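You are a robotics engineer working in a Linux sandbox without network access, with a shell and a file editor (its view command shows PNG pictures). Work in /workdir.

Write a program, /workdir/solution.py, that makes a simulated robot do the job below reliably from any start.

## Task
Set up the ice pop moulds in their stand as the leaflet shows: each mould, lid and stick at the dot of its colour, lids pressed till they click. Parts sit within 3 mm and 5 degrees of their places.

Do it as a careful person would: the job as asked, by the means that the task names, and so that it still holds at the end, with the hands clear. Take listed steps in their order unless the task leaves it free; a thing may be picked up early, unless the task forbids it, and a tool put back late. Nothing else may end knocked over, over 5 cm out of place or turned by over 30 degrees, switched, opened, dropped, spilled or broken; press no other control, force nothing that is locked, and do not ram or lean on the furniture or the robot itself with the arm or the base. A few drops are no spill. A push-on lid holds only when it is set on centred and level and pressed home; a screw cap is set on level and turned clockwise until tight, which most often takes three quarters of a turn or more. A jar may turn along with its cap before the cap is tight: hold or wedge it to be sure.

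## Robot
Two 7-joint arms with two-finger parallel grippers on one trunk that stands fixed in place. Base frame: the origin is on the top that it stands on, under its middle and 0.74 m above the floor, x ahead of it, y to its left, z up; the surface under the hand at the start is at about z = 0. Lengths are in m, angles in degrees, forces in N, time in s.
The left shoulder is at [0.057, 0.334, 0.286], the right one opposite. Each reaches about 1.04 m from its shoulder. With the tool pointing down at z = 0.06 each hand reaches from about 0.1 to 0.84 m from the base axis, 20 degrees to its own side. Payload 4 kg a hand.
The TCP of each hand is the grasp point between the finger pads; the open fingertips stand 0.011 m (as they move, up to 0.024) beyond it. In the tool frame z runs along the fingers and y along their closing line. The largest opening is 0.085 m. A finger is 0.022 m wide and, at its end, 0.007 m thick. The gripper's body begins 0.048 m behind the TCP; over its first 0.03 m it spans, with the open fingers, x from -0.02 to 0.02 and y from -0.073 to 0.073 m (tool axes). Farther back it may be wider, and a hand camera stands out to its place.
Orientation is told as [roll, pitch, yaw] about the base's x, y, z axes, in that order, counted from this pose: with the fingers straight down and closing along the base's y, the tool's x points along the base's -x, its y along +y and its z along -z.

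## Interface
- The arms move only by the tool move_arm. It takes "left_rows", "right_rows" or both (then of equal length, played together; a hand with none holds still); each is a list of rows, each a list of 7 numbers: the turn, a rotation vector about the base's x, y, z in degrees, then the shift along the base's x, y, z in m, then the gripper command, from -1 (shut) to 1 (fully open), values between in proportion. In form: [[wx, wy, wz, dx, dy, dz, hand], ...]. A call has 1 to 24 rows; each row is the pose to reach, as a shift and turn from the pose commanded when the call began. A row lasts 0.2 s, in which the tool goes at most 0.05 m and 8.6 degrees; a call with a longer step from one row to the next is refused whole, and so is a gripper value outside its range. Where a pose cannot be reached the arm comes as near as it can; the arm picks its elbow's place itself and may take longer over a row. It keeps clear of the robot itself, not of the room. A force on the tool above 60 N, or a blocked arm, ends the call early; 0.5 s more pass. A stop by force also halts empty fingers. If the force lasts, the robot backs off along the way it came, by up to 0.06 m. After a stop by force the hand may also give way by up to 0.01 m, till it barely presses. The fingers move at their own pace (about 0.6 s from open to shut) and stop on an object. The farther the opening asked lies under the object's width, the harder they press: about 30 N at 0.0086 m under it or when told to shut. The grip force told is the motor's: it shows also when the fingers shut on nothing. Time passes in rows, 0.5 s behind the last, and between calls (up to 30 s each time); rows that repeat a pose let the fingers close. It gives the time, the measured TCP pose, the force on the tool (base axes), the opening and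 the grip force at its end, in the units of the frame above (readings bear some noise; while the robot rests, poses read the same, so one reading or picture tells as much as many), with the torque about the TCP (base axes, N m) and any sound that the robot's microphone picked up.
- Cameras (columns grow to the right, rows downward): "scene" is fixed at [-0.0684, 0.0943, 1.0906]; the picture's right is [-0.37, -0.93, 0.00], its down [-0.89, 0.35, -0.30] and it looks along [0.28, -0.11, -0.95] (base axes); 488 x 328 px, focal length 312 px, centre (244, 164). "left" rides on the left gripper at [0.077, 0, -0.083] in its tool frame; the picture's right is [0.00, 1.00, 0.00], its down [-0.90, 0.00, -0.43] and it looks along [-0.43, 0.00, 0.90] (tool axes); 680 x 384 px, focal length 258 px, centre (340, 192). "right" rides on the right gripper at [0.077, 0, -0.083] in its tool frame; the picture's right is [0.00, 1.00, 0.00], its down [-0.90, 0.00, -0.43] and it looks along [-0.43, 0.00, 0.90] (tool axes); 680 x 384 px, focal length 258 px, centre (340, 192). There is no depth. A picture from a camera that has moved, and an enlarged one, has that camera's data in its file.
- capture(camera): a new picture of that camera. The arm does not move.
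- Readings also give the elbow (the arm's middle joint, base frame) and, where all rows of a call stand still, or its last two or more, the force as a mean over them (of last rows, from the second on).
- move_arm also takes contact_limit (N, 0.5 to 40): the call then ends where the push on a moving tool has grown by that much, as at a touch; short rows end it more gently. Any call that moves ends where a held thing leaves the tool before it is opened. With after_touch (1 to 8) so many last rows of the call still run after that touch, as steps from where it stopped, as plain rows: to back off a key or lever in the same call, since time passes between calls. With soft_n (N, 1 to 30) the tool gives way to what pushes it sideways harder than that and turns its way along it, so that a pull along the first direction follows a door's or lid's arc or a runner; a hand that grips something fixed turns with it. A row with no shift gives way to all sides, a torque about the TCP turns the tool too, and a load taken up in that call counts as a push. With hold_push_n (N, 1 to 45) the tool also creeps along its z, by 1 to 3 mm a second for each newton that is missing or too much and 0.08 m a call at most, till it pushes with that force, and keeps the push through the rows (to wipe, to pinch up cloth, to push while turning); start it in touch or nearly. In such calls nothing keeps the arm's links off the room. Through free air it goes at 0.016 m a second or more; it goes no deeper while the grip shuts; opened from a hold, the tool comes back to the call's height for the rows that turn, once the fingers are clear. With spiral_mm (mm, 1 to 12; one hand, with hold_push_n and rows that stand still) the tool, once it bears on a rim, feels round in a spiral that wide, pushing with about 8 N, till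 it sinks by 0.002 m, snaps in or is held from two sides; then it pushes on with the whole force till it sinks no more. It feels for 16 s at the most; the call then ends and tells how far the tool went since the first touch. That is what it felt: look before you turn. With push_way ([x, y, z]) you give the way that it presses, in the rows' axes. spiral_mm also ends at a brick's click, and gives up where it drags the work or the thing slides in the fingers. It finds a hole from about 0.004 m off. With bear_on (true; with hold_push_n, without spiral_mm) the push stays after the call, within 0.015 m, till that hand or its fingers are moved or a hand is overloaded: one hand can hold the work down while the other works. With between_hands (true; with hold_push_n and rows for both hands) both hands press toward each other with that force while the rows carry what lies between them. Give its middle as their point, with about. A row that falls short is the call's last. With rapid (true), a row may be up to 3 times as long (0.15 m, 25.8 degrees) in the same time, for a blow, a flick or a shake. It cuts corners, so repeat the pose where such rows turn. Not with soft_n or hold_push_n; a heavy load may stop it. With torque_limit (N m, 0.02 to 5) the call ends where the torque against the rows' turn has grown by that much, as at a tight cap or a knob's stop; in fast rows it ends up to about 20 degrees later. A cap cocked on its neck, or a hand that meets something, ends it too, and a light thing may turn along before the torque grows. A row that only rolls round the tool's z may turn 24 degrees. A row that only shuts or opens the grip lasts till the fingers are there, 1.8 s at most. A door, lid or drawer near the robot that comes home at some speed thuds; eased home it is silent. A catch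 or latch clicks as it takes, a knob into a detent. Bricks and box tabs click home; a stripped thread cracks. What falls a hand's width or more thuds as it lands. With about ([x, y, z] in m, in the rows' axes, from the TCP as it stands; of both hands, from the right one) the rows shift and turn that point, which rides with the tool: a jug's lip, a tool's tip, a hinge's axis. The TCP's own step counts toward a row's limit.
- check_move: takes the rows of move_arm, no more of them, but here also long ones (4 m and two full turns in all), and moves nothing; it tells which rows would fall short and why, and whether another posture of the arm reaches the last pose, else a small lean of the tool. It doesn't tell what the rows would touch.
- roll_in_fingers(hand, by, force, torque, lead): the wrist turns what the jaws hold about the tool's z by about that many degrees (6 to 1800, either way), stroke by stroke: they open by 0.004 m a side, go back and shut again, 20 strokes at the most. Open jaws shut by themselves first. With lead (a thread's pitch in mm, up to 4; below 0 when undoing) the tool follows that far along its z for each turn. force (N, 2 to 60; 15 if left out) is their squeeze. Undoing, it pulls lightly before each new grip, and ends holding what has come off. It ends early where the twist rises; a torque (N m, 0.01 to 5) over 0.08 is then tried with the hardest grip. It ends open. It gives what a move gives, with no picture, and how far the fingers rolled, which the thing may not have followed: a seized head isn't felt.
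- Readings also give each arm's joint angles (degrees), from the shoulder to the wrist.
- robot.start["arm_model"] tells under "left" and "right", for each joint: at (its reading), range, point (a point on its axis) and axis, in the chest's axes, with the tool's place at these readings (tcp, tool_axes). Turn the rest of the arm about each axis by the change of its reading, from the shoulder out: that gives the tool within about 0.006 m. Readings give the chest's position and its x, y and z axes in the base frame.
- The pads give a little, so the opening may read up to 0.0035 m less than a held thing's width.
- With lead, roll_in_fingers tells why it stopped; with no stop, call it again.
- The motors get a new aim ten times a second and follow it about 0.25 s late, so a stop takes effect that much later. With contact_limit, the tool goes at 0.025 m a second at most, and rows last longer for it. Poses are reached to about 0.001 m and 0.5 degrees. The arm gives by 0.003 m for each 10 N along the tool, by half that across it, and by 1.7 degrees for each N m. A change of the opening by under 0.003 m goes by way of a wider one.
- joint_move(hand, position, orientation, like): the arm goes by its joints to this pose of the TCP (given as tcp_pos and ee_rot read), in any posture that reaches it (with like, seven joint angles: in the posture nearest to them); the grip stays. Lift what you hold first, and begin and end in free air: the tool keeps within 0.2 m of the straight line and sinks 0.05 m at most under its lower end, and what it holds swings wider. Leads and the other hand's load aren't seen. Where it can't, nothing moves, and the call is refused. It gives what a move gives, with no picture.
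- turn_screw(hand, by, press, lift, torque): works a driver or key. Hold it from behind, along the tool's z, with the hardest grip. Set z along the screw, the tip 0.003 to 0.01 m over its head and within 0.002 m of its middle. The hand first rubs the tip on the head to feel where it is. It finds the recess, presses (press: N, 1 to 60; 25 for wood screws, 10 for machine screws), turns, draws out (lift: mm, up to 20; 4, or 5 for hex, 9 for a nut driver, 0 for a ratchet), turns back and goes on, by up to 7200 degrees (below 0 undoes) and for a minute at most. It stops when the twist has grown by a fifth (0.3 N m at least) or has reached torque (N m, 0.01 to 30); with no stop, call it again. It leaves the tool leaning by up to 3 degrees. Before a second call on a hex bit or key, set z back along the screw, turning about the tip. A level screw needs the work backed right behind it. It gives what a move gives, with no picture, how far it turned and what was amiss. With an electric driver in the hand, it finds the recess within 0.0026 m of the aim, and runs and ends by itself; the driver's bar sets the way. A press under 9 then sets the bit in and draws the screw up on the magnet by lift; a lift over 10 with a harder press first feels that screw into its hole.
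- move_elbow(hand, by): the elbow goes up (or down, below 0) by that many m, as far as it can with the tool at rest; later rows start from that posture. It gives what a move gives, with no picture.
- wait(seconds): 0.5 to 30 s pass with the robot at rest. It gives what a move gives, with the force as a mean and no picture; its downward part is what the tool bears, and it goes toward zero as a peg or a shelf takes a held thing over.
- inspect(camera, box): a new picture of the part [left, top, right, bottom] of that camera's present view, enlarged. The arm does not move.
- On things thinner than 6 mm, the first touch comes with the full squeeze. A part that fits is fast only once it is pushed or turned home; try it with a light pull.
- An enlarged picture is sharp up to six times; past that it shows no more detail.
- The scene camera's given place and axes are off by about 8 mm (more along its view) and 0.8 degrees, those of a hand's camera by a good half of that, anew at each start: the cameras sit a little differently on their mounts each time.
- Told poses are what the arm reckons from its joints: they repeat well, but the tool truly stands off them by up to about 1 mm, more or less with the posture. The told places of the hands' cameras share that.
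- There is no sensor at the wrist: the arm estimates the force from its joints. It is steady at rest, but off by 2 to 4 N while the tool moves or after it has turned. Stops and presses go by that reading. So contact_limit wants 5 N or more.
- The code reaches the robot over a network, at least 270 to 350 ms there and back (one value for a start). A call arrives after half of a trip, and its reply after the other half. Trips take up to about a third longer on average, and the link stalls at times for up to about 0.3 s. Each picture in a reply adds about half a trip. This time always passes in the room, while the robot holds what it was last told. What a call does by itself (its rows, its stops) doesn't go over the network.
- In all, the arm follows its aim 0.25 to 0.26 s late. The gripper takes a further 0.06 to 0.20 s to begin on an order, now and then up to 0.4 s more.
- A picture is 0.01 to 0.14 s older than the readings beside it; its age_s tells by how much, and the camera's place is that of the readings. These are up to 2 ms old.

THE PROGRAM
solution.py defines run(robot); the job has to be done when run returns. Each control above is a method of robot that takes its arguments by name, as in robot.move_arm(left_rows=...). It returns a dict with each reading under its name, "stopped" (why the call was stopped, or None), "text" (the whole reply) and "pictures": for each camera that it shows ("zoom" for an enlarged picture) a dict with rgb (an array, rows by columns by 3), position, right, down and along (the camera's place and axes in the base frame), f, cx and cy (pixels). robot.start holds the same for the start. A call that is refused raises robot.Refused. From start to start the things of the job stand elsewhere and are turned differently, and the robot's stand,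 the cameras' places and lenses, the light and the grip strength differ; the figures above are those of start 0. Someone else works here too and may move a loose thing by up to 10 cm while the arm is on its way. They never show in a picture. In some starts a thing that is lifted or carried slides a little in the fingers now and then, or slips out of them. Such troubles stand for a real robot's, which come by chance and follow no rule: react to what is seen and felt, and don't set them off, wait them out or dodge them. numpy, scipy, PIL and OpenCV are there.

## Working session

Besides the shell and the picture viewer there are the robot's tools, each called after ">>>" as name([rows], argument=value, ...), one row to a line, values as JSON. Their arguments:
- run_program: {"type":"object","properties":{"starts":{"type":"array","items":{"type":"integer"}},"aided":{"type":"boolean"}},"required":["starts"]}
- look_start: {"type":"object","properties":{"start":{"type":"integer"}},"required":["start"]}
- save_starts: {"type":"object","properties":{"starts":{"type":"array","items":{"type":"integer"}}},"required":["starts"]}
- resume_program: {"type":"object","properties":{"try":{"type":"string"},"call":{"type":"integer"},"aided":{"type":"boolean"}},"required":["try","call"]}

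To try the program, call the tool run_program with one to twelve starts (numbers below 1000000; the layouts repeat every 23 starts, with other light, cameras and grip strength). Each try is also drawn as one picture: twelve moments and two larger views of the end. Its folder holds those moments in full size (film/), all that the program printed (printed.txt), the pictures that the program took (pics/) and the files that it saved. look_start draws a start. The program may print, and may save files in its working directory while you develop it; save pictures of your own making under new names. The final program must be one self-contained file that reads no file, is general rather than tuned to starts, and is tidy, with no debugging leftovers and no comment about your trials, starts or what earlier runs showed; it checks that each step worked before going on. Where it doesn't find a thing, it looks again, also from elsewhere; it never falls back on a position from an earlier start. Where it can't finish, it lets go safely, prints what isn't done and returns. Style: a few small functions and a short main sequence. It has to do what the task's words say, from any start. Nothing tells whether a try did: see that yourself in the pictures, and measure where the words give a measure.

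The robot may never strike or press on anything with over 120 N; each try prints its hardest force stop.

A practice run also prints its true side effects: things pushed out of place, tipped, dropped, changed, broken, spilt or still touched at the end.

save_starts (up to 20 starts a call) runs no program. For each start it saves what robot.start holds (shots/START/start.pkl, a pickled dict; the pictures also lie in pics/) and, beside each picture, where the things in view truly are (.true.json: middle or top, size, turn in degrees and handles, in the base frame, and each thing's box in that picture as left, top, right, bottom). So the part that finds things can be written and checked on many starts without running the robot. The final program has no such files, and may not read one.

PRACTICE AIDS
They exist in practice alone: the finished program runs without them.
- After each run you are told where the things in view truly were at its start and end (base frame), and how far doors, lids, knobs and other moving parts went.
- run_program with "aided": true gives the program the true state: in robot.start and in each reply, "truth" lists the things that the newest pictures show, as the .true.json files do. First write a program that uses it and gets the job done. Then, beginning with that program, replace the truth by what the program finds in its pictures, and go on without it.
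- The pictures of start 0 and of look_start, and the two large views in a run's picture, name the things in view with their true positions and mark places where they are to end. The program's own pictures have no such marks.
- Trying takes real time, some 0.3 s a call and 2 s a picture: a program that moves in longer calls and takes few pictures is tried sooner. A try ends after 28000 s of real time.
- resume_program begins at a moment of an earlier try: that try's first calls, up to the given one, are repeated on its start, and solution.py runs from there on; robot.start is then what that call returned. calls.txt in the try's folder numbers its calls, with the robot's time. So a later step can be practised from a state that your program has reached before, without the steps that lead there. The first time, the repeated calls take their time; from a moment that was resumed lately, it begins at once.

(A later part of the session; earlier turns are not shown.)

>>> run_program(starts=[268,269,270,271,272,273,274,275,276,277])

```text
start 268: the program ran to its end; ended at 909 s after 469 calls; force stops 0; side effects: none; picture: runs/030_start268/film.png
truly, at the start (base frame, m): mould stand middle [0.424, -0.205, 0.043], turned -161.0 degrees; slotted plate middle [0.453, 0.006, 0.005], turned 0.0 degrees; red mould middle [0.222, -0.014, 0.042], turned -106.0 degrees; red stick middle [0.779, 0.031, 0.06], turned -34.0 degrees; orange mould middle [0.194, -0.212, 0.042], turned 166.0 degrees; orange stick middle [0.718, 0.072, 0.06], turned -34.0 degrees; yellow mould middle [0.116, -0.115, 0.042], turned -109.0 degrees; yellow stick middle [0.807, 0.011, 0.06], turned -34.0 degrees; green mould middle [0.2, -0.118, 0.042], turned -38.0 degrees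; green stick middle [0.657, 0.114, 0.06], turned -34.0 degrees; blue mould middle [0.234, 0.042, 0.042], turned 92.0 degrees; blue stick middle [0.748, 0.052, 0.06], turned -34.0 degrees; purple mould middle [0.047, -0.231, 0.042], turned -88.0 degrees; purple stick middle [0.687, 0.093, 0.06], turned -34.0 degrees; red lid middle [0.746, -0.194, 0.011], turned -69.0 degrees; orange lid middle [0.864, -0.104, 0.011], turned 171.0 degrees
truly, at the end (base frame, m): mould stand middle [0.424, -0.205, 0.043], turned -161.0 degrees; slotted plate middle [0.426, -0.209, 0.079], turned 19.0 degrees; red mould middle [0.535, -0.172, 0.053], turned -161.0 degrees; red stick middle [0.535, -0.172, 0.092], turned -161.0 degrees; orange mould middle [0.492, -0.187, 0.053], turned -161.0 degrees; orange stick middle [0.492, -0.188, 0.092], turned 18.0 degrees; yellow mould middle [0.449, -0.202, 0.053], turned -161.0 degrees; yellow stick middle [0.449, -0.202, 0.092], turned -162.0 degrees; green mould middle [0.405, -0.217, 0.053], turned -162.0 degrees; green stick middle [0.405, -0.217, 0.092], turned -162.0 degrees; blue mould middle [0.361, -0.232, 0.053], turned 19.0 degrees; blue stick middle [0.361, -0.232, 0.092], turned -161.0 degrees; purple mould middle [0.318, -0.247, 0.053], turned -161.0 degrees; purple stick middle [0.318, -0.247, 0.092], turned -162.0 degrees; red lid middle [0.535, -0.172, 0.1], turned -161.0 degrees; orange lid middle [0.492, -0.187, 0.1], turned 19.0 degrees
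All parts are in place.

start 269: the program ran to its end; ended at 647 s after 303 calls; force stops 0; side effects: none; picture: runs/030_start269/film.png
truly, at the start (base frame, m): mould stand middle [0.263, -0.08, 0.043], turned 89.0 degrees; slotted plate middle [0.404, -0.104, 0.005], turned -88.0 degrees; red mould middle [0.417, 0.149, 0.042], turned 88.0 degrees; red stick middle [0.419, -0.481, 0.06], turned -97.0 degrees; orange mould middle [0.103, 0.169, 0.042], turned -68.0 degrees; orange stick middle [0.428, -0.408, 0.06], turned -97.0 degrees; yellow mould middle [0.242, 0.336, 0.042], turned 10.0 degrees; yellow stick middle [0.415, -0.515, 0.06], turned -97.0 degrees; green mould middle [0.197, 0.185, 0.042], turned -5.0 degrees; green stick middle [0.437, -0.334, 0.06], turned -97.0 degrees; blue mould middle [0.289, 0.157, 0.042], turned 177.0 degrees; blue stick middle [0.423, -0.445, 0.06], turned -97.0 degrees; purple mould middle [0.137, 0.251, 0.042], turned 61.0 degrees; purple stick middle [0.432, -0.371, 0.06], turned -97.0 degrees; red lid middle [0.038, -0.244, 0.011], turned -64.0 degrees; orange lid middle [0.349, -0.446, 0.011], turned 146.0 degrees
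truly, at the end (base frame, m): mould stand middle [0.263, -0.08, 0.043], turned 89.0 degrees; slotted plate middle [0.259, -0.08, 0.079], turned -91.0 degrees; red mould middle [0.257, -0.195, 0.053], turned 90.0 degrees; red stick middle [0.419, -0.481, 0.06], turned -97.0 degrees; orange mould middle [0.258, -0.149, 0.053], turned 90.0 degrees; orange stick middle [0.428, -0.408, 0.06], turned -97.0 degrees; yellow mould middle [0.259, -0.103, 0.053], turned 90.0 degrees; yellow stick middle [0.415, -0.515, 0.06], turned -97.0 degrees; green mould middle [0.259, -0.057, 0.053], turned 90.0 degrees; green stick middle [0.437, -0.334, 0.06], turned -97.0 degrees; blue mould middle [0.26, -0.011, 0.053], turned 89.0 degrees; blue stick middle [0.423, -0.445, 0.06], turned -97.0 degrees; purple mould middle [0.26, 0.035, 0.053], turned 89.0 degrees; purple stick middle [0.432, -0.371, 0.06], turned -97.0 degrees; red lid middle [-0.014, -0.217, 0.011], turned -60.0 degrees; orange lid middle [0.349, -0.446, 0.011], turned 146.0 degrees
purple mould: its place doesn't show clearly
red lid: there is no clear way for the left hand
red lid: it is not where it was
red lid: there is no clear way for the right hand
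orange lid: there is no clear way for the right hand
orange lid: there is no clear way for the right hand
yellow lid: there is no clear way for the right hand
yellow lid: there is no clear way for the right hand
green lid: there is no clear way for the right hand
green lid: there is no clear way for the right hand
blue lid: there is no clear way for the right hand
blue lid: there is no clear way for the right hand
purple lid: there is no clear way for the right hand
purple lid: there is no clear way for the right hand
red lid: there is no clear way for the right hand
orange lid: there is no clear way for the right hand
orange lid: there is no clear way for the right hand
yellow lid: there is no clear way for the right hand
yellow lid: there is no clear way for the right hand
green lid: there is no clear way for the right hand
Stopped: there is no clear way for the right hand
Not in place: red lid, orange lid, yellow lid, green lid, blue lid, purple lid, red stick, orange stick, yellow stick, green stick, blue stick, purple stick

start 270: the program ran to its end; ended at 820 s after 451 calls; force stops 0; side effects: none; picture: runs/030_start270/film.png
truly, at the start (base frame, m): mould stand middle [0.271, -0.135, 0.043], turned -89.0 degrees; slotted plate middle [0.435, -0.156, 0.005], turned -94.0 degrees; red mould middle [0.357, 0.137, 0.042], turned 162.0 degrees; red stick middle [0.454, -0.505, 0.06], turned -110.0 degrees; orange mould middle [0.138, -0.022, 0.042], turned 152.0 degrees; orange stick middle [0.479, -0.435, 0.06], turned -110.0 degrees; yellow mould middle [0.401, 0.217, 0.042], turned 147.0 degrees; yellow stick middle [0.442, -0.537, 0.06], turned -110.0 degrees; green mould middle [0.149, 0.099, 0.042], turned -157.0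 degrees; green stick middle [0.504, -0.365, 0.06], turned -110.0 degrees; blue mould middle [0.281, 0.142, 0.042], turned 65.0 degrees; blue stick middle [0.467, -0.47, 0.06], turned -110.0 degrees; purple mould middle [0.203, 0.196, 0.042], turned -114.0 degrees; purple stick middle [0.492, -0.4, 0.06], turned -110.0 degrees; red lid middle [0.269, -0.411, 0.011], turned 34.0 degrees; orange lid middle [0.297, -0.502, 0.011], turned 121.0 degrees
truly, at the end (base frame, m): mould stand middle [0.271, -0.135, 0.043], turned -89.0 degrees; slotted plate middle [0.275, -0.134, 0.079], turned -89.0 degrees; yellow mould middle [0.274, -0.111, 0.053], turned 91.0 degrees; green mould middle [0.276, -0.158, 0.053], turned -89.0 degrees; blue mould middle [0.277, -0.203, 0.053], turned 91.0 degrees; blue stick middle [0.278, -0.203, 0.092], turned -88.0 degrees; purple mould middle [0.278, -0.249, 0.053], turned -88.0 degrees; purple stick middle [0.278, -0.249, 0.092], turned -88.0 degrees; red lid middle [0.272, -0.02, 0.1], turned 91.0 degrees; yellow lid middle [0.274, -0.111, 0.1], turned -89.0 degrees; blue lid middle [0.277, -0.203, 0.1], turned -88.0 degrees; purple lid middle [0.278, -0.249, 0.1], turned -88.0 degrees
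All parts are in place.

start 271: the program ran to its end; ended at 924 s after 484 calls; force stops 0; side effects: none; picture: runs/030_start271/film.png
truly, at the start (base frame, m): mould stand middle [0.269, -0.143, 0.043], turned -85.0 degrees; slotted plate middle [0.392, -0.123, 0.005], turned -89.0 degrees; red mould middle [0.246, 0.07, 0.042], turned -74.0 degrees; red stick middle [0.405, -0.51, 0.06], turned -98.0 degrees; orange mould middle [0.083, 0.046, 0.042], turned -154.0 degrees; orange stick middle [0.415, -0.437, 0.06], turned -98.0 degrees; yellow mould middle [0.462, 0.157, 0.042], turned 123.0 degrees; yellow stick middle [0.401, -0.544, 0.06], turned -98.0 degrees; green mould middle [0.218, 0.168, 0.042], turned -53.0 degrees; green stick middle [0.425, -0.363, 0.06], turned -98.0 degrees; blue mould middle [0.386, 0.193, 0.042], turned -71.0 degrees; blue stick middle [0.41, -0.473, 0.06], turned -98.0 degrees; purple mould middle [0.19, 0.239, 0.042], turned 6.0 degrees; purple stick middle [0.42, -0.4, 0.06], turned -98.0 degrees; red lid middle [0.218, -0.388, 0.011], turned -109.0 degrees; orange lid middle [0.268, -0.48, 0.011], turned 91.0 degrees
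truly, at the end (base frame, m): mould stand middle [0.269, -0.143, 0.043], turned -85.0 degrees; slotted plate middle [0.273, -0.142, 0.079], turned -85.0 degrees; red mould middle [0.262, -0.028, 0.053], turned -86.0 degrees; red stick middle [0.263, -0.027, 0.092], turned -85.0 degrees; orange mould middle [0.266, -0.074, 0.053], turned -85.0 degrees; orange stick middle [0.266, -0.073, 0.092], turned -85.0 degrees; yellow mould middle [0.27, -0.12, 0.053], turned 95.0 degrees; yellow stick middle [0.27, -0.119, 0.092], turned -85.0 degrees; green mould middle [0.275, -0.165, 0.053], turned -85.0 degrees; green stick middle [0.276, -0.165, 0.092], turned -85.0 degrees; blue mould middle [0.278, -0.212, 0.053], turned -85.0 degrees; blue stick middle [0.279, -0.211, 0.092], turned -84.0 degrees; purple mould middle [0.283, -0.257, 0.053], turned 95.0 degrees; purple stick middle [0.283, -0.257, 0.092], turned -84.0 degrees; red lid middle [0.262, -0.028, 0.1], turned -85.0 degrees; orange lid middle [0.266, -0.074, 0.1], turned -85.0 degrees
green lid: it is not where it was
All parts are in place.

start 272: the program ran to its end; ended at 967 s after 510 calls; force stops 0; side effects: none; picture: runs/030_start272/film.png
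truly, at the start (base frame, m): mould stand middle [0.215, 0.172, 0.043], turned -82.0 degrees; slotted plate middle [0.361, 0.176, 0.005], turned -86.0 degrees; red mould middle [0.302, 0.403, 0.042], turned 156.0 degrees; red stick middle [0.435, -0.219, 0.06], turned -84.0 degrees; orange mould middle [0.228, 0.442, 0.042], turned 43.0 degrees; orange stick middle [0.427, -0.145, 0.06], turned -84.0 degrees; yellow mould middle [0.414, 0.557, 0.042], turned -168.0 degrees; yellow stick middle [0.439, -0.253, 0.06], turned -84.0 degrees; green mould middle [0.268, 0.551, 0.042], turned 120.0 degrees; green stick middle [0.418, -0.072, 0.06], turned -84.0 degrees; blue mould middle [0.332, 0.488, 0.042], turned 8.0 degrees; blue stick middle [0.431, -0.182, 0.06], turned -84.0 degrees; purple mould middle [0.169, 0.627, 0.042], turned 97.0 degrees; purple stick middle [0.422, -0.108, 0.06], turned -84.0 degrees; red lid middle [0.109, -0.086, 0.011], turned -6.0 degrees; orange lid middle [0.309, -0.242, 0.011], turned -137.0 degrees
truly, at the end (base frame, m): mould stand middle [0.215, 0.172, 0.043], turned -82.0 degrees; slotted plate middle [0.218, 0.173, 0.079], turned -82.0 degrees; red mould middle [0.203, 0.286, 0.053], turned 98.0 degrees; red stick middle [0.204, 0.287, 0.092], turned -83.0 degrees; orange mould middle [0.209, 0.24, 0.053], turned -82.0 degrees; orange stick middle [0.21, 0.24, 0.092], turned -82.0 degrees; yellow mould middle [0.215, 0.195, 0.053], turned 98.0 degrees; yellow stick middle [0.215, 0.195, 0.092], turned 97.0 degrees; green mould middle [0.221, 0.15, 0.053], turned -82.0 degrees; green stick middle [0.221, 0.151, 0.092], turned -82.0 degrees; blue mould middle [0.227, 0.105, 0.053], turned -82.0 degrees; blue stick middle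 [0.226, 0.105, 0.092], turned -82.0 degrees; purple mould middle [0.233, 0.059, 0.053], turned -82.0 degrees; purple stick middle [0.234, 0.06, 0.092], turned -83.0 degrees; red lid middle [0.203, 0.286, 0.1], turned -82.0 degrees; orange lid middle [0.209, 0.24, 0.1], turned -82.0 degrees
plate: it is not between the fingers
All parts are in place.

start 273: the program ran to its end; ended at 876 s after 465 calls; force stops 0; side effects: none; picture: runs/030_start273/film.png
truly, at the start (base frame, m): mould stand middle [0.25, -0.032, 0.043], turned -89.0 degrees; slotted plate middle [0.429, -0.006, 0.005], turned -86.0 degrees; red mould middle [0.4, 0.248, 0.042], turned 175.0 degrees; red stick middle [0.445, -0.427, 0.06], turned -81.0 degrees; orange mould middle [0.121, 0.066, 0.042], turned 92.0 degrees; orange stick middle [0.433, -0.354, 0.06], turned -81.0 degrees; yellow mould middle [0.488, 0.251, 0.042], turned -91.0 degrees; yellow stick middle [0.45, -0.461, 0.06], turned -81.0 degrees; green mould middle [0.099, 0.187, 0.042], turned -155.0 degrees; green stick middle [0.421, -0.281, 0.06], turned -81.0 degrees; blue mould middle [0.321, 0.228, 0.042], turned 96.0 degrees; blue stick middle [0.439, -0.391, 0.06], turned -81.0 degrees; purple mould middle [0.257, 0.32, 0.042], turned -120.0 degrees; purple stick middle [0.427, -0.318, 0.06], turned -81.0 degrees; red lid middle [0.229, -0.281, 0.011], turned 87.0 degrees; orange lid middle [0.288, -0.398, 0.011], turned -55.0 degrees
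truly, at the end (base frame, m): mould stand middle [0.25, -0.032, 0.043], turned -89.0 degrees; slotted plate middle [0.254, -0.032, 0.079], turned -89.0 degrees; red stick middle [0.253, 0.082, 0.092], turned -90.0 degrees; orange mould middle [0.252, 0.036, 0.053], turned 90.0 degrees; orange stick middle [0.252, 0.036, 0.092], turned -91.0 degrees; yellow mould middle [0.253, -0.009, 0.053], turned -90.0 degrees; yellow stick middle [0.253, -0.009, 0.092], turned -90.0 degrees; green mould middle [0.253, -0.056, 0.053], turned 91.0 degrees; green stick middle [0.253, -0.056, 0.092], turned -90.0 degrees; blue mould middle [0.254, -0.1, 0.053], turned 90.0 degrees; blue stick middle [0.254, -0.1, 0.092], turned -90.0 degrees; purple mould middle [0.254, -0.148, 0.053], turned -90.0 degrees; purple stick middle [0.254, -0.148, 0.092], turned -90.0 degrees; red lid middle [0.253, 0.082, 0.1], turned 90.0 degrees; orange lid middle [0.252, 0.036, 0.1], turned -90.0 degrees; yellow lid middle [0.253, -0.009, 0.1], turned 90.0 degrees
All parts are in place.

start 274: the program ran to its end; ended at 911 s after 482 calls; force stops 0; side effects: none; picture: runs/030_start274/film.png
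truly, at the start (base frame, m): mould stand middle [0.28, -0.142, 0.043], turned -84.0 degrees; slotted plate middle [0.39, -0.13, 0.005], turned -90.0 degrees; red mould middle [0.307, 0.091, 0.042], turned 27.0 degrees; red stick middle [0.45, -0.516, 0.06], turned -80.0 degrees; orange mould middle [0.142, 0.024, 0.042], turned -61.0 degrees; orange stick middle [0.438, -0.443, 0.06], turned -80.0 degrees; yellow mould middle [0.366, 0.263, 0.042], turned 25.0 degrees; yellow stick middle [0.456, -0.549, 0.06], turned -80.0 degrees; green mould middle [0.143, 0.126, 0.042], turned -166.0 degrees; green stick middle [0.425, -0.37, 0.06], turned -80.0 degrees; blue mould middle [0.228, 0.125, 0.042], turned 136.0 degrees; blue stick middle [0.444, -0.479, 0.06], turned -80.0 degrees; purple mould middle [0.075, 0.209, 0.042], turned -111.0 degrees; purple stick middle [0.432, -0.406, 0.06], turned -80.0 degrees; red lid middle [0.276, -0.494, 0.011], turned -153.0 degrees; orange lid middle [0.355, -0.54, 0.011], turned -65.0 degrees
truly, at the end (base frame, m): mould stand middle [0.28, -0.142, 0.043], turned -84.0 degrees; slotted plate middle [0.283, -0.141, 0.079], turned -84.0 degrees; red mould middle [0.272, -0.027, 0.053], turned -84.0 degrees; red stick middle [0.272, -0.027, 0.092], turned -85.0 degrees; orange mould middle [0.277, -0.073, 0.053], turned -85.0 degrees; orange stick middle [0.277, -0.073, 0.092], turned -85.0 degrees; yellow mould middle [0.281, -0.119, 0.053], turned -84.0 degrees; yellow stick middle [0.281, -0.12, 0.092], turned -85.0 degrees; green mould middle [0.285, -0.164, 0.053], turned -84.0 degrees; green stick middle [0.285, -0.164, 0.092], turned -85.0 degrees; blue mould middle [0.289, -0.21, 0.053], turned -84.0 degrees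; blue stick middle [0.29, -0.21, 0.092], turned -84.0 degrees; purple mould middle [0.294, -0.255, 0.053], turned 96.0 degrees; purple stick middle [0.294, -0.255, 0.092], turned -84.0 degrees; red lid middle [0.272, -0.027, 0.1], turned -84.0 degrees; orange lid middle [0.277, -0.073, 0.1], turned 96.0 degrees
plate: it is not where it was
All parts are in place.

start 275: the program ran to its end; ended at 887 s after 487 calls; force stops 0; side effects: none; picture: runs/030_start275/film.png
truly, at the start (base frame, m): mould stand middle [0.22, 0.083, 0.043], turned -95.0 degrees; slotted plate middle [0.392, 0.034, 0.005], turned -90.0 degrees; red mould middle [0.3, 0.307, 0.042], turned 129.0 degrees; red stick middle [0.409, -0.32, 0.06], turned -90.0 degrees; orange mould middle [0.113, 0.232, 0.042], turned -172.0 degrees; orange stick middle [0.41, -0.246, 0.06], turned -90.0 degrees; yellow mould middle [0.377, 0.449, 0.042], turned 140.0 degrees; yellow stick middle [0.409, -0.354, 0.06], turned -90.0 degrees; green mould middle [0.2, 0.401, 0.042], turned -126.0 degrees; green stick middle [0.41, -0.172, 0.06], turned -90.0 degrees; blue mould middle [0.398, 0.293, 0.042], turned 20.0 degrees; blue stick middle [0.409, -0.283, 0.06], turned -90.0 degrees; purple mould middle [0.28, 0.465, 0.042], turned 176.0 degrees; purple stick middle [0.41, -0.209, 0.06], turned -90.0 degrees; red lid middle [0.096, -0.16, 0.011], turned 107.0 degrees; orange lid middle [0.319, -0.308, 0.011], turned 38.0 degrees
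truly, at the end (base frame, m): mould stand middle [0.22, 0.083, 0.043], turned -95.0 degrees; slotted plate middle [0.224, 0.082, 0.079], turned -95.0 degrees; red mould middle [0.233, 0.198, 0.053], turned 85.0 degrees; red stick middle [0.233, 0.198, 0.092], turned -94.0 degrees; orange mould middle [0.23, 0.151, 0.053], turned -95.0 degrees; orange stick middle [0.23, 0.15, 0.092], turned -95.0 degrees; yellow mould middle [0.225, 0.106, 0.053], turned 85.0 degrees; yellow stick middle [0.225, 0.106, 0.092], turned -95.0 degrees; green mould middle [0.221, 0.059, 0.053], turned 85.0 degrees; green stick middle [0.221, 0.059, 0.092], turned -95.0 degrees; blue mould middle [0.218, 0.013, 0.053], turned -95.0 degrees; blue stick middle [0.218, 0.013, 0.092], turned -95.0 degrees; purple mould middle [0.214, -0.033, 0.053], turned 85.0 degrees; purple stick middle [0.213, -0.033, 0.092], turned -94.0 degrees; red lid middle [0.233, 0.198, 0.1], turned 85.0 degrees; orange lid middle [0.23, 0.151, 0.1], turned 85.0 degrees
orange lid: it is not where it was
All parts are in place.

start 276: the program ran to its end; ended at 1036 s after 535 calls; force stops 0; side effects: none; picture: runs/030_start276/film.png
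truly, at the start (base frame, m): mould stand middle [0.278, -0.103, 0.043], turned -93.0 degrees; slotted plate middle [0.396, -0.11, 0.005], turned -86.0 degrees; red mould middle [0.348, 0.111, 0.042], turned -174.0 degrees; red stick middle [0.463, -0.512, 0.06], turned -86.0 degrees; orange mould middle [0.267, 0.164, 0.042], turned 15.0 degrees; orange stick middle [0.457, -0.439, 0.06], turned -86.0 degrees; yellow mould middle [0.348, 0.281, 0.042], turned -107.0 degrees; yellow stick middle [0.466, -0.547, 0.06], turned -86.0 degrees; green mould middle [0.101, 0.127, 0.042], turned 60.0 degrees; green stick middle [0.452, -0.365, 0.06], turned -86.0 degrees; blue mould middle [0.433, 0.174, 0.042], turned -145.0 degrees; blue stick middle [0.46, -0.475, 0.06], turned -86.0 degrees; purple mould middle [0.195, 0.234, 0.042], turned 128.0 degrees; purple stick middle [0.455, -0.402, 0.06], turned -86.0 degrees; red lid middle [0.235, -0.488, 0.011], turned 80.0 degrees; orange lid middle [0.378, -0.505, 0.011], turned -59.0 degrees
truly, at the end (base frame, m): mould stand middle [0.278, -0.103, 0.043], turned -93.0 degrees; slotted plate middle [0.282, -0.102, 0.079], turned -93.0 degrees; red mould middle [0.287, 0.012, 0.053], turned 87.0 degrees; red stick middle [0.287, 0.012, 0.092], turned -93.0 degrees; orange mould middle [0.285, -0.033, 0.053], turned -93.0 degrees; orange stick middle [0.285, -0.033, 0.092], turned -94.0 degrees; yellow mould middle [0.282, -0.079, 0.053], turned 87.0 degrees; yellow stick middle [0.283, -0.079, 0.092], turned -93.0 degrees; green mould middle [0.28, -0.125, 0.053], turned 87.0 degrees; green stick middle [0.28, -0.125, 0.092], turned -93.0 degrees; blue mould middle [0.278, -0.171, 0.053], turned -93.0 degrees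; blue stick middle [0.279, -0.17, 0.092], turned -93.0 degrees; purple mould middle [0.275, -0.217, 0.053], turned -93.0 degrees; purple stick middle [0.275, -0.217, 0.092], turned -93.0 degrees; red lid middle [0.287, 0.012, 0.1], turned 87.0 degrees; orange lid middle [0.285, -0.033, 0.1], turned 86.0 degrees
orange lid: it is not between the fingers
blue lid: it is not between the fingers
All parts are in place.

start 277: the program ran to its end; ended at 923 s after 503 calls; force stops 0; side effects: none; picture: runs/030_start277/film.png
truly, at the start (base frame, m): mould stand middle [0.275, -0.011, 0.043], turned -93.0 degrees; slotted plate middle [0.396, -0.028, 0.005], turned -96.0 degrees; red mould middle [0.407, 0.213, 0.042], turned -129.0 degrees; red stick middle [0.429, -0.383, 0.06], turned -104.0 degrees; orange mould middle [0.096, 0.131, 0.042], turned 31.0 degrees; orange stick middle [0.447, -0.311, 0.06], turned -104.0 degrees; yellow mould middle [0.276, 0.413, 0.042], turned 79.0 degrees; yellow stick middle [0.42, -0.416, 0.06], turned -104.0 degrees; green mould middle [0.147, 0.198, 0.042], turned 94.0 degrees; green stick middle [0.465, -0.24, 0.06], turned -104.0 degrees; blue mould middle [0.283, 0.291, 0.042], turned -124.0 degrees; blue stick middle [0.438, -0.347, 0.06], turned -104.0 degrees; purple mould middle [0.166, 0.342, 0.042], turned 72.0 degrees; purple stick middle [0.456, -0.275, 0.06], turned -104.0 degrees; red lid middle [0.153, -0.284, 0.011], turned -113.0 degrees; orange lid middle [0.286, -0.42, 0.011], turned 143.0 degrees
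truly, at the end (base frame, m): mould stand middle [0.275, -0.011, 0.043], turned -93.0 degrees; slotted plate middle [0.279, -0.012, 0.079], turned -93.0 degrees; red mould middle [0.286, 0.103, 0.053], turned 87.0 degrees; orange mould middle [0.284, 0.057, 0.053], turned 87.0 degrees; yellow mould middle [0.281, 0.011, 0.053], turned -93.0 degrees; green mould middle [0.278, -0.034, 0.053], turned -93.0 degrees; blue mould middle [0.275, -0.08, 0.053], turned -93.0 degrees; blue stick middle [0.275, -0.08, 0.092], turned -93.0 degrees; purple mould middle [0.273, -0.127, 0.053], turned 87.0 degrees; purple stick middle [0.273, -0.127, 0.092], turned -93.0 degrees; red lid middle [0.286, 0.103, 0.1], turned -93.0 degrees; orange lid middle [0.284, 0.057, 0.1], turned -93.0 degrees; yellow lid middle [0.281, 0.011, 0.1], turned -94.0 degrees; green lid middle [0.278, -0.034, 0.1], turned -93.0 degrees; blue lid middle [0.275, -0.08, 0.1], turned -93.0 degrees; purple lid middle [0.273, -0.127, 0.1], turned 87.0 degrees
plate: it is not where it was
All parts are in place.
```

```bash
cd /workdir; cp solution.py dev/final_030.py; rm -rf dev/src_v9; cp -r src dev/src_v9; ls runs/030_start269 runs/030_start269/pics | head -150; tail -60 runs/030_start269/calls.txt | cut -c1-220
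```

```text
runs/030_start269:
calls.txt
film
film.png
pics
printed.txt
solution.py

runs/030_start269/pics:
000_left.json
000_left.png
000_right.json
000_right.png
000_scene.json
000_scene.png
013_left.json
013_left.png
017_left.json
017_left.png
021_left.json
021_left.png
026_left.json
026_left.png
027_zoom.json
027_zoom.png
034_right.json
034_right.png
038_right.json
038_right.png
042_right.json
042_right.png
047_right.json
047_right.png
048_zoom.json
048_zoom.png
055_zoom.json
055_zoom.png
057_zoom.json
057_zoom.png
067_right.json
067_right.png
071_right.json
071_right.png
076_zoom.json
076_zoom.png
078_zoom.json
078_zoom.png
080_zoom.json
080_zoom.png
082_zoom.json
082_zoom.png
085_zoom.json
085_zoom.png
090_zoom.json
090_zoom.png
095_zoom.json
095_zoom.png
098_zoom.json
098_zoom.png
106_right.json
106_right.png
107_zoom.json
107_zoom.png
109_zoom.json
109_zoom.png
114_zoom.json
114_zoom.png
119_zoom.json
119_zoom.png
121_zoom.json
121_zoom.png
129_right.json
129_right.png
130_zoom.json
130_zoom.png
132_zoom.json
132_zoom.png
137_zoom.json
137_zoom.png
142_zoom.json
142_zoom.png
144_zoom.json
144_zoom.png
152_right.json
152_right.png
153_zoom.json
153_zoom.png
155_zoom.json
155_zoom.png
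160_zoom.json
160_zoom.png
164_zoom.json
164_zoom.png
167_zoom.json
167_zoom.png
174_right.json
174_right.png
175_zoom.json
175_zoom.png
178_zoom.json
178_zoom.png
182_zoom.json
182_zoom.png
189_zoom.json
189_zoom.png
191_zoom.json
191_zoom.png
199_left.json
199_left.png
200_zoom.json
200_zoom.png
202_zoom.json
202_zoom.png
206_zoom.json
206_zoom.png
211_zoom.json
211_zoom.png
213_zoom.json
213_zoom.png
220_left.json
220_left.png
221_zoom.json
221_zoom.png
223_left.json
223_left.png
224_zoom.json
224_zoom.png
227_zoom.json
227_zoom.png
232_zoom.json
232_zoom.png
240_left.json
240_left.png
243_left.json
243_left.png
246_left.json
246_left.png
250_left.json
250_left.png
257_zoom.json
257_zoom.png
259_zoom.json
259_zoom.png
266_right.json
266_right.png
267_zoom.json
267_zoom.png
269_zoom.json
269_zoom.png
274_zoom.json
244 503.9 s inspect
245 505.8 s move_arm
246 507.5 s move_arm
247 509.0 s move_arm
248 511.4 s move_arm
249 514.6 s joint_move
250 516.6 s joint_move
251 518.2 s move_arm
252 518.6 s inspect
253 522.2 s move_arm
254 524.0 s move_arm
255 525.7 s move_arm
256 527.0 s joint_move
257 530.3 s joint_move
258 533.6 s joint_move
259 534.0 s capture
260 538.1 s joint_move
261 542.0 s joint_move
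262 542.3 s capture
263 546.3 s joint_move
264 550.1 s joint_move
265 550.5 s capture
266 556.0 s joint_move
267 561.3 s joint_move
268 561.6 s capture
269 569.7 s joint_move
270 572.2 s joint_move
271 573.8 s move_arm
272 575.2 s joint_move
273 579.6 s joint_move
274 582.7 s joint_move
275 584.9 s move_arm
276 585.3 s inspect
277 586.9 s move_arm
278 588.5 s move_arm
279 592.9 s move_arm
280 594.9 s move_arm
281 596.0 s move_arm
282 599.3 s move_arm
283 601.0 s move_arm
284 602.0 s move_arm
285 605.9 s move_arm
286 607.5 s move_arm
287 608.5 s move_arm
288 611.8 s move_arm
289 613.6 s move_arm
290 614.6 s move_arm
291 619.4 s move_arm
292 621.0 s move_arm
293 622.3 s joint_move
294 623.6 s joint_move
295 630.1 s move_arm
296 631.9 s move_arm
297 633.0 s move_arm
298 637.6 s move_arm
299 639.2 s move_arm
300 640.2 s move_arm
301 644.2 s move_arm
302 645.7 s move_arm
303 646.8 s move_arm
```

View /workdir/runs/030_start269/film.png

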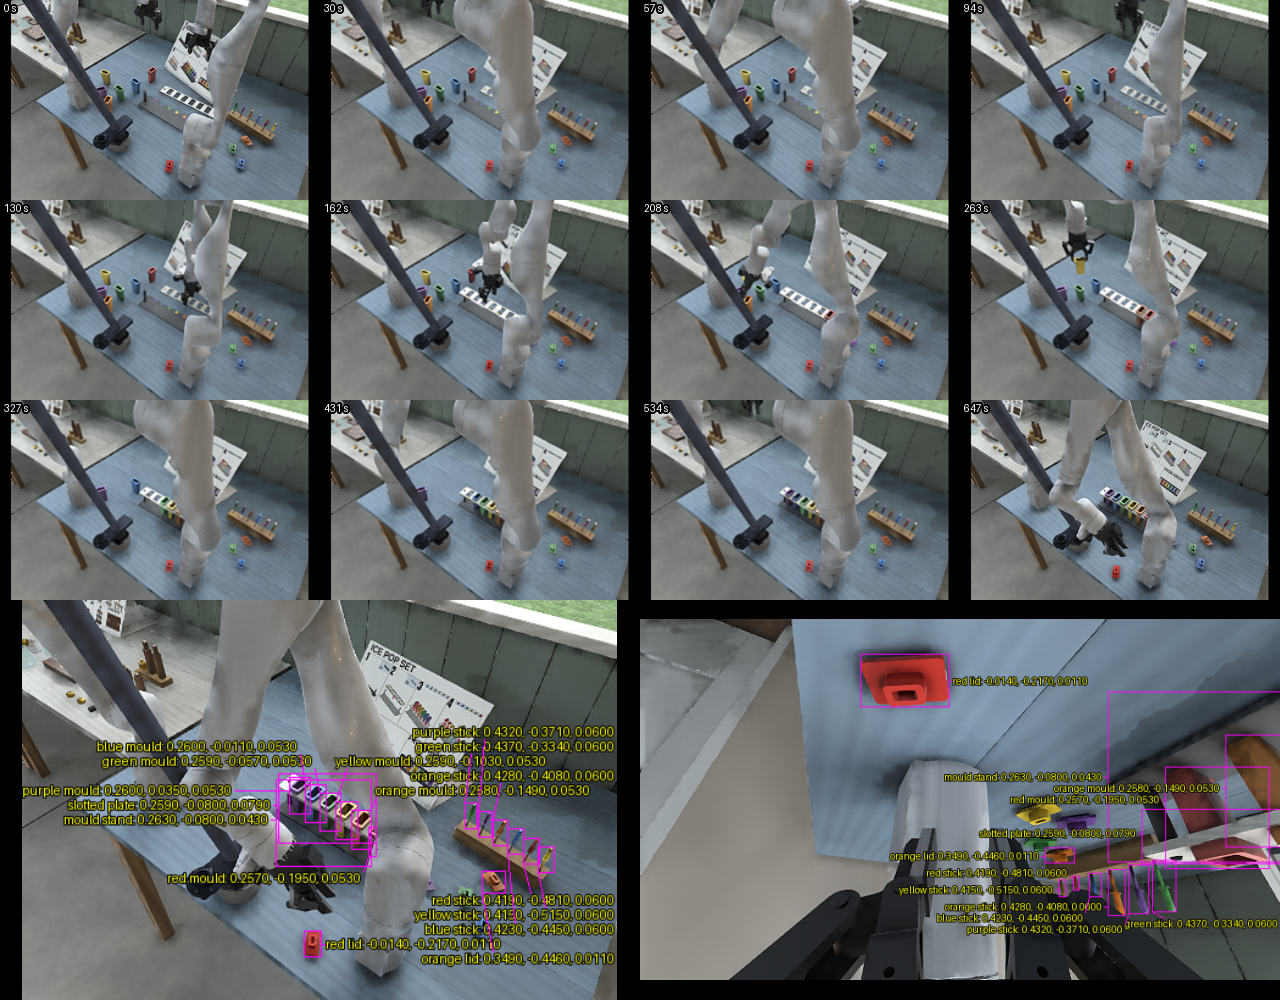

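```bash
cd /workdir; wc -l src/*; grep -n "no clear way" src/*
```

```text
  189 src/a_geometry.py
   77 src/b_parts.py
  233 src/c_fit.py
   60 src/d_kin.py
  227 src/e_search.py
  132 src/f_hand.py
  344 src/g_plan.py
  237 src/h_scene.py
  263 src/i_work.py
 1762 total
src/g_plan.py:155:            raise Trouble(f"there is no clear way for the {self.hand.name} hand")
```

```bash
cd /workdir; cat src/g_plan.py
```

```text
# ---------------------------------------------------------------- room for an arm

LINK_RADIUS = 0.056
PARKED = np.array([-15.0, -20, 0, 60, 0, 90, 0])
STEEPEST = 57

Way = collections.namedtuple("Way", "postures room merit")


def link_points(side, joints, start=0.4):
    """Points along the middle of the arm, from a share of the upper arm to the back of the hand."""
    tool, (top, elbow, wrist) = forward(side, joints)
    corners = np.array([top + start * (elbow - top), elbow, wrist, apply(tool, np.array([0, 0, -0.2]))])
    return np.vstack([corners, along(corners[:-1], corners[1:], 0.04)[0]])


def strain(joints):
    """A cost for joints near their ends, for a nearly straight wrist or elbow, and for reaching round the mast."""
    room = np.r_[(JOINT_LIMITS - np.abs(joints)) / [30, 20, 30, 8, 30, 10, 45], (joints[[3, 5]] - [20, 10]) / 20]
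    cost = 1.5 * (np.maximum(0, 1 - room) ** 2).sum() + 0.3 * (joints[6] / 90) ** 2
    return np.inf if room.min() < 0 else cost + np.interp(joints[0], [60, 80, 105, 165], [0, 1, 1, 25])


class Space:
    """The room that a hand has among `bodies` and the other arm; beyond the table's `outline` there may be walls."""

    def __init__(self, hand, bodies, other_joints, outline):
        self.hand, self.side, self.outline = hand, hand.side, outline
        other = forward(-hand.side, other_joints)[0]
        self.bodies = [*bodies, (HAND_BACK, other), (fingers(60), other),
                       *((BALL, shift(*point)) for point in link_points(-hand.side, other_joints, 0.15))]
        self.middles = np.array([apply(pose, shape.middle) for shape, pose in self.bodies])
        self.radii = np.array([shape.radius for shape, _ in self.bodies])

    def clearances(self, points, cap):
        """The distances, up to `cap`, from the points to the table and to the bodies that are near."""
        gaps = [points[:, 2].min()]
        apart = np.linalg.norm(self.middles - np.clip(self.middles, points.min(0), points.max(0)), axis=1)
        for shape, pose in itertools.compress(self.bodies, apart < self.radii + cap):
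            local = (points - pose[:3, 3]) @ pose[:3, :3]
            local = local[(np.abs(local - shape.middle) < shape.half + cap).all(1)]
            gaps.append(shape.distance(local).min(initial=cap) if len(local) else cap)
        return np.minimum(gaps, cap)

    def leeway(self, points, cap):
        """The least distance, up to `cap`, from the points to the bodies."""
        return min(self.clearances(points, cap)[1:], default=cap)

    def crowding(self, points, least, ample):
        """A cost that rises as the points come nearer than `ample` to anything, without end at `least`."""
        gaps = self.clearances(points, ample)
        return np.inf if gaps.min() < least else (((ample - gaps) / (ample - least)) ** 2).sum()

    def outmost(self, joints):
        """How far the arm stands out beyond the table, not counting the elbow as it folds back."""
        tool, (_, elbow, wrist) = forward(self.side, joints)
        elbow[0] = max(elbow[0], 0.06)
        return max(overhang(self.outline, apply(tool, HAND_BACK.points)).max(),
                   overhang(self.outline, np.array([elbow, wrist])).max() + LINK_RADIUS)

    def posture_cost(self, joints):
        if joints is None or strain(joints) == np.inf:
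            return np.inf
        links = self.crowding(link_points(self.side, joints), LINK_RADIUS + 0.005, LINK_RADIUS + 0.04)
        return strain(joints) + links + np.interp(self.outmost(joints), [-0.02, 0, 0.02, 0.2], [0, 0.2, 0.7, 120])

    def easiest(self, tools):
        """The cost and the swivel of the elbow's best place for some tool poses."""
        best = np.inf, 0
        for swivel in (0, 25, -25, 50, -50):
            cost = abs(swivel) / 30
            for tool in tools:
                if cost < best[0]:
                    cost += self.posture_cost(backward(self.side, tool, swivel)) / len(tools)
            best = min(best, (cost, swivel))
        return best

    def reach_cost(self, tool, rise, way=UP):
        """The cost of the arm's coming down to a tool pose from `rise` above it."""
        if tilt_of(tool @ DOWN) > STEEPEST:
            return np.inf
        tools = tool, raised(tool, rise, way)
        cost = sum(self.crowding(apply(pose, HAND_BACK.skin), 6 * MM, 30 * MM) for pose in tools) / 2
        return cost + self.easiest(tools)[0] if cost < np.inf else cost

    def view_cost(self, tool):
        """The cost of holding the open hand at a tool pose, well clear of everything."""
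        points = apply(tool, fingers(round(FULL_OPENING / MM)).skin)
        return self.crowding(points, 15 * MM, 30 * MM) + self.reach_cost(tool, 0.01)

    def finger_cost(self, tool, opening, way=UP):
        points = apply(tool, fingers(round(opening / MM)).skin)
        return self.crowding(np.vstack([points, points + 0.03 * way]), 0.6 * MM, 10 * MM)

    def side_steps(self, tool, frame):
        """Tool poses to either side of `tool` along the y of `frame`, as far as there is room for hand and load."""
        skin, tools = self.hand.skin(), []
        for sign in (-1, 1):
            steps = [shift(*frame[:3, :2] @ [x, sign * y]) @ tool for y in (0.075, 0.055) for x in (0, 0.06, -0.06)]
            tools += [step for step in steps
                      if self.leeway(apply(step, skin), 0.02) > 0.015 and self.reach_cost(step, 0.01) < np.inf][:1]
        return tools or [tool]

    def free_rise(self, tool, height):
        """How far the hand can go straight up from a tool pose, till all of it and its load are at `height`."""
        wanted = max(0.0, height - apply(tool, self.hand.skin())[:, 2].min())
        own = apply(tool, np.vstack([self.hand.body()[0].skin, HAND_BACK.skin]))
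        least, reached = min(self.clearances(own, 0.006)) - 0.002, 0.0
        for rise in np.linspace(0, wanted, 2 + int(wanted / 0.02))[1:]:
            if self.easiest([raised(tool, rise)])[0] == np.inf or min(self.clearances(own + rise * UP, 0.006)) < least:
                break
            reached = rise
        return reached

    def least_room(self, postures, bounds, enough):
        """The closest that the arm comes to anything, or to `bounds` beyond the table; it stops under `enough`."""
        room, points = 0.02, self.hand.skin()
        steps = np.vstack([joint_steps(start, end) for start, end in zip(postures, postures[1:])])
        for joints in steps[:-1]:
            skin = apply(forward(self.side, joints)[0], points)
            room = min(room, skin[:, 2].min() - 0.02, bounds - self.outmost(joints), *self.clearances(skin, 0.02),
                       *self.clearances(link_points(self.side, joints), LINK_RADIUS + 0.02) - LINK_RADIUS + 0.005)
            if room < enough:
                break
        return room

    def route(self, goal):
        """Postures that lead from the present one to one straight above a tool pose, clear of everything."""
        start, random = self.hand.joints, np.random.default_rng(0)
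        back, arrival = [start, *self.hand.trail[::-1]], backward(self.side, goal, self.easiest([goal])[1])
        bounds = 0.02 + max(0.01, *(self.outmost(joints) for joints in (start, arrival) if joints is not None))

        def better(way, postures):
            detour = np.abs(np.diff(postures, axis=0)).sum() - np.abs(postures[-1] - start).sum()
            price = 0.03 * MM * detour + MM * (len(postures) - 3)
            room = self.least_room(postures, bounds, way.merit + price)
            return max(way, Way(postures, room, room - price), key=lambda each: each.merit)

        way = Way(None, -1.0, -1.0)
        for height in (CRUISE, 0.17, 0.23, 0.31):
            if way.room < 0.012:
                first, last = (raised(tool, self.free_rise(tool, height)) for tool in (self.hand.pose, goal))
                up = backward(self.side, first, self.easiest([first])[1]) if height > CRUISE else None
                end = backward(self.side, last, self.easiest([goal, last])[1])
                if end is not None:
                    for lead in [[start] if up is None else [start, up]] + [back] * (height > 0.2):
                        way = better(way, [*lead, (lead[-1] + end) / 2, end])
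        for _ in range(300 if way.postures else 0):
            middle = way.postures[-2] + random.normal(size=7) * [8, 8, 0, 8, 8, 10, 15]
            if way.room < 0.01 and strain(middle) < 3 and tilt_of(forward(self.side, middle)[0] @ DOWN) < 65:
                way = better(way, [*way.postures[:-2], middle, way.postures[-1]])
        if way.room < 0.003:
            raise Trouble(f"there is no clear way for the {self.hand.name} hand")
        return way.postures


# ---------------------------------------------------------------- choosing grasps

CRUISE, HOVER, LIFT, RELEASE = 0.125, 0.05, 0.045, 0.006
LEANS = (0, 12, -12, 24, -24, 35, -35, 45, -45)
PAD_POINTS = np.array([[x, 0, -z] for x in np.linspace(-0.011, 0.011, 23) for z in np.linspace(0, 0.02, 21)])
HALF_TURN = turn("z", 180)

Grasp = collections.namedtuple("Grasp", "tool width cost")
Plan = collections.namedtuple("Plan", "space grasp opening way goal cost")


class Kind:
    """How a kind of part is gripped and fitted (mm, degrees).

    Standing, it is gripped from `floor` up; `widths` maps the turn of the closing line to the width across it,
    the preferred one first. Fallen, it is gripped at the height `waist`, where it has the `girths`. Each of the
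    `tilts` is an axis, an angle at which it can be let go over the table, and the angle it comes to rest at.
    It goes `depth` into its support when lined up within `play`. Its turn as seen from afar may be off by `doubt`.
    """

    def __init__(self, shape, floor, widths, waist, girths, tilts, depth, play, doubt):
        self.shape, self.waist, self.girths, self.tilts = shape, waist * MM, girths, tilts
        self.floor, self.depth, self.play, self.doubt = floor * MM, depth * MM, play * MM, doubt
        self.grasps = []
        for (rank, spin), flip, lean in itertools.product(enumerate(widths), (0, 180), LEANS):
            width, tool = widths[spin] * MM, turn("z", spin + flip) @ DOWN @ turn("y", lean)
            pad = apply(tool, PAD_POINTS + tip_reach(width) * UP)
            rise = self.floor - pad[:, 2].min()
            x, y, _ = pad[pad[:, 2] + rise < 2 * shape.half[2]].mean(0)
            self.grasps.append(Grasp(shift(-x, -y, rise) @ tool, width, 0.4 * rank + abs(lean) / 20))

    def waist_grasps(self, pose, space):
        """Grasps for a fallen part, each lifted just enough for the fingers to clear what the part lies on."""
        for spin, flip, lean in itertools.product(self.girths, (0, 180), range(-180, 180, 10)):
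            width = self.girths[spin] * MM
            tool = shift(z=self.waist) @ turn("z", spin + flip) @ DOWN @ turn("y", lean)
            tool = tool @ shift(z=7 * MM - tip_reach(width))
            slant, closing = tilt_of(pose @ tool @ DOWN), tool[:3, 1]
            up = unit(pose[2, :3] - closing * (pose[2, :3] @ closing))
            for lifted in (raised(tool, lift * MM, up) for lift in range(12 if slant < STEEPEST else 0)):
                pad = apply(lifted, PAD_POINTS + [0, width / 2 - 0.5 * MM, tip_reach(width) - MM])
                area = (self.shape.distance(pad) < 0).sum()
                if area > 15 and space.finger_cost(pose @ lifted, width + RELEASE, -(pose @ tool)[:3, 2]) < np.inf:
                    yield Grasp(lifted, width, slant / 40 + 60 / area)
                    break


def plans_for(spaces, pose, grasp, way, openings):
    """A grasp of a part that is at `pose` as a plan for each hand that can get there; they have no goal yet."""
    tool = pose @ grasp.tool
    cost, opening = min((spaces[0].finger_cost(tool, opening, way) + 0.3 * rank, opening)
                        for rank, opening in enumerate(openings))
    plans = [Plan(space, grasp, opening, way, None, grasp.cost + cost + space.reach_cost(tool, HOVER + 0.02, way))
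             for space in spaces if cost < np.inf]
    return [plan for plan in plans if plan.cost < np.inf]


def picks(spaces, part, pose):
    """The ways for either hand to take a part that is at `pose`, cheapest first."""
    if part.shape.lowest(pose) < 4 * MM:
        pose = raised(pose, -part.shape.lowest(pose))
    plans, tilt = [], tilt_of(pose)
    for grasp in part.kind.grasps * int(tilt < 30) + list(part.kind.waist_grasps(pose, spaces[0]) if tilt > 10 else []):
        way = -(pose @ grasp.tool)[:3, 2] if tilt > 10 else UP
        plans += plans_for(spaces, pose, grasp, way, [grasp.width + 0.014, grasp.width + RELEASE])
    return sorted(plans, key=lambda plan: plan.cost)


def way_out(plan, pose, skin):
    """The level step that draws a gripped part from under what overhangs it; no step if none is needed or free."""
    space, tool, skin = plan.space, pose @ plan.grasp.tool, apply(pose, skin)
    lift = np.vstack([skin + min(h, LIFT) * plan.way + max(h - LIFT, 0) * UP for h in np.arange(0.015, 0.15, 0.007)])
    best, most = np.zeros(3), -MM
    for length, heading in itertools.product((0.03, 0.06, 0.09) * int(space.leeway(lift, MM) < 0), range(0, 360, 10)):
        step = length * turn("z", heading)[:3, 0]
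        path = np.vstack([skin + 2 * MM * UP + share * step for share in np.linspace(0.1, 1, 10)])
        room = min(space.leeway(path, 5 * MM), space.leeway(lift + step, 8 * MM) - 3 * MM) - length / 100
        moved = shift(*step) @ tool
        if room > most and space.finger_cost(moved, plan.grasp.width) + space.reach_cost(moved, HOVER) < np.inf:
            best, most = step, room
    return best


def presses(spaces, part):
    """The ways for either hand to set its shut fingers on top of a part, cheapest first."""
    skin, tips, plans = apply(part.pose, part.shape.skin), pads(0.0).points, []
    for share, yaw, lean in itertools.product((0.3, 0.7), range(0, 360, 30), (0, 20, -20, 40, -40)):
        spot = apply(part.pose, 2 * share * part.shape.middle)
        spot[2] = skin[np.linalg.norm(skin[:, :2] - spot[:2], axis=1) < 0.012, 2].max()
        tool = upright_tool(0, 0, 0, yaw) @ turn("y", lean)
        points = apply(tool, tips)
        tool = shift(*spot - points[points[:, 2] < points[:, 2].min() + 0.1 * MM].mean(0)) @ tool
        touch = Grasp(inv(part.pose) @ tool, 0.0, 4 + abs(lean) / 40)
        plans += plans_for(spaces, part.pose, touch, -tool[:3, 2], [0.0])
    return sorted(plans, key=lambda plan: plan.cost)


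def cheapest(plans, goals, rise):
    """The best way to carry on one of the plans, so that the part comes down to one of the goals from `rise`."""
    best = Plan(*[None] * 5, np.inf)
    for plan, goal in itertools.product(plans, goals):
        cost, tool = plan.cost, goal @ plan.grasp.tool
        if cost < best.cost:
            cost += plan.space.reach_cost(tool, rise)
        if cost < best.cost:
            cost += plan.space.finger_cost(tool, plan.grasp.width + RELEASE)
        if cost < best.cost:
            best = plan._replace(goal=goal, cost=cost)
    return best


def relays(plans, part, space):
    """Plans to let a part go over a free patch of the table, each with the pose that it comes to rest in."""
    random, lying = np.random.default_rng(0), shift(*-part.pose[:3, 3]) @ part.pose
    attitudes = [(turn(axis, sign * tilt), turn(axis, sign * rest))
                 for axis, tilt, rest in part.kind.tilts for sign in (1, -1)[:1 + (tilt > 0)]] + [(lying, lying)]
    for _ in range(200):
        place = shift(random.uniform(0.15, 0.75), random.uniform(-0.5, 0.5)) @ turn("z", random.uniform(0, 360))
        under_open_sky = space.leeway(apply(place, 0.3 * UP[None]), 0.16) > 0.15
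        for attitude in attitudes * int(under_open_sky):
            poses = [place @ a @ shift(*-part.shape.middle) for a in attitude]
            release, rest = (raised(pose, MM - part.shape.lowest(pose)) for pose in poses)
            points = apply(release, part.shape.skin)
            if overhang(space.outline, points).max() < -0.1 and space.leeway(points, 0.035) > 0.03:
                yield cheapest(plans, [release], HOVER), rest


def drags(spaces, part, failed):
    """Plans to draw a part out along the table, each with the pose that it ends in."""
    space, plans, skin = spaces[0], distrusted(presses(spaces, part), failed), apply(part.pose, part.shape.skin)
    for heading, length in itertools.product(range(0, 360, 30), (0.04, 0.09)):
        step = length * turn("z", heading)[:3, 0]
        path = np.vstack([skin + share * step for share in np.linspace(0.2, 1, 5)])
        if skin[:, 2].min() < 0.012 and overhang(space.outline, path).max() < -0.05 and space.leeway(path, MM) > -MM:
            halfway, end = (shift(*share * step) @ part.pose for share in (0.5, 1))
            clear = [plan for plan in plans[:40] if space.finger_cost(halfway @ plan.grasp.tool, 0.0) < np.inf]
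            yield cheapest(clear, [end], HOVER), end


def hindrance(part, grasp):
    """A cost for fitting a part with fingers that reach down to its support, or with a camera that it blinds."""
    if pads(grasp.width).lowest(grasp.tool) < min(part.kind.floor, part.kind.depth) - 0.5 * MM:
        return np.inf
    sight = unit((grasp.tool @ MOUNT)[:3, 3] - 2 * part.shape.middle)
    return 8 * max(0.0, 1 - np.arccos(sight[2]) / (22 * DEG))


def seating(plans, part, seat):
    """The best of the plans, carried on to the part's seat."""
    plans = [plan._replace(cost=plan.cost + hindrance(part, plan.grasp)) for plan in plans]
    return cheapest(plans, [seat, seat @ HALF_TURN], part.kind.depth + 0.035)


def prospect(spaces, part, pose, seat):
    """About what it costs to bring a part from `pose` to its seat, at once or by way of turning it on the table."""
    plans = picks(spaces, part, pose)
    turned = [12 + plan.cost + max(0, tilt_of(plan.grasp.tool @ DOWN) - 35) / 8 for plan in plans]
    return min([seating(plans, part, seat).cost, *turned])


def distrusted(plans, failed):
    """The plans, made dearer for a hand that has failed, the more so in a like grasp."""
    def surcharge(plan):
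        alike = [gap(plan.grasp.tool, old.grasp.tool)[1] < 30 for old in failed if old.space.hand is plan.space.hand]
        return 0.5 * len(alike) + 1.5 * sum(alike)

    return [plan._replace(cost=plan.cost + surcharge(plan)) for plan in plans]


def choose(spaces, part, seat, failed):
    """The plan for a part: straight to its seat or, where that is hard, first to a better place on the table.

    Also tells which of the two it is.
    """
    plans = [plan._replace(cost=plan.cost + 0.3 * (plan.space.hand.pose[2, 3] > 0.5))
             for plan in distrusted(picks(spaces, part, part.pose), failed)]
    best = direct = seating(distrusted(plans, failed), part, seat)
    for bar, moves in ((7, relays(plans, part, spaces[0])), (15 if failed else 30, drags(spaces, part, failed))):
        ranked = sorted(moves if best.cost > bar else [], key=lambda entry: entry[0].cost + tilt_of(entry[1]) / 15)
        for move, rest in ranked[:16]:
            if move.cost + 4 < best.cost:
                move = move._replace(cost=move.cost + 2 + prospect(spaces, part, rest, seat))
                best = min(best, move, key=lambda plan: plan.cost)
    if best.cost == np.inf:
        raise Trouble("no hand can get at it")
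    return best, best is direct
```

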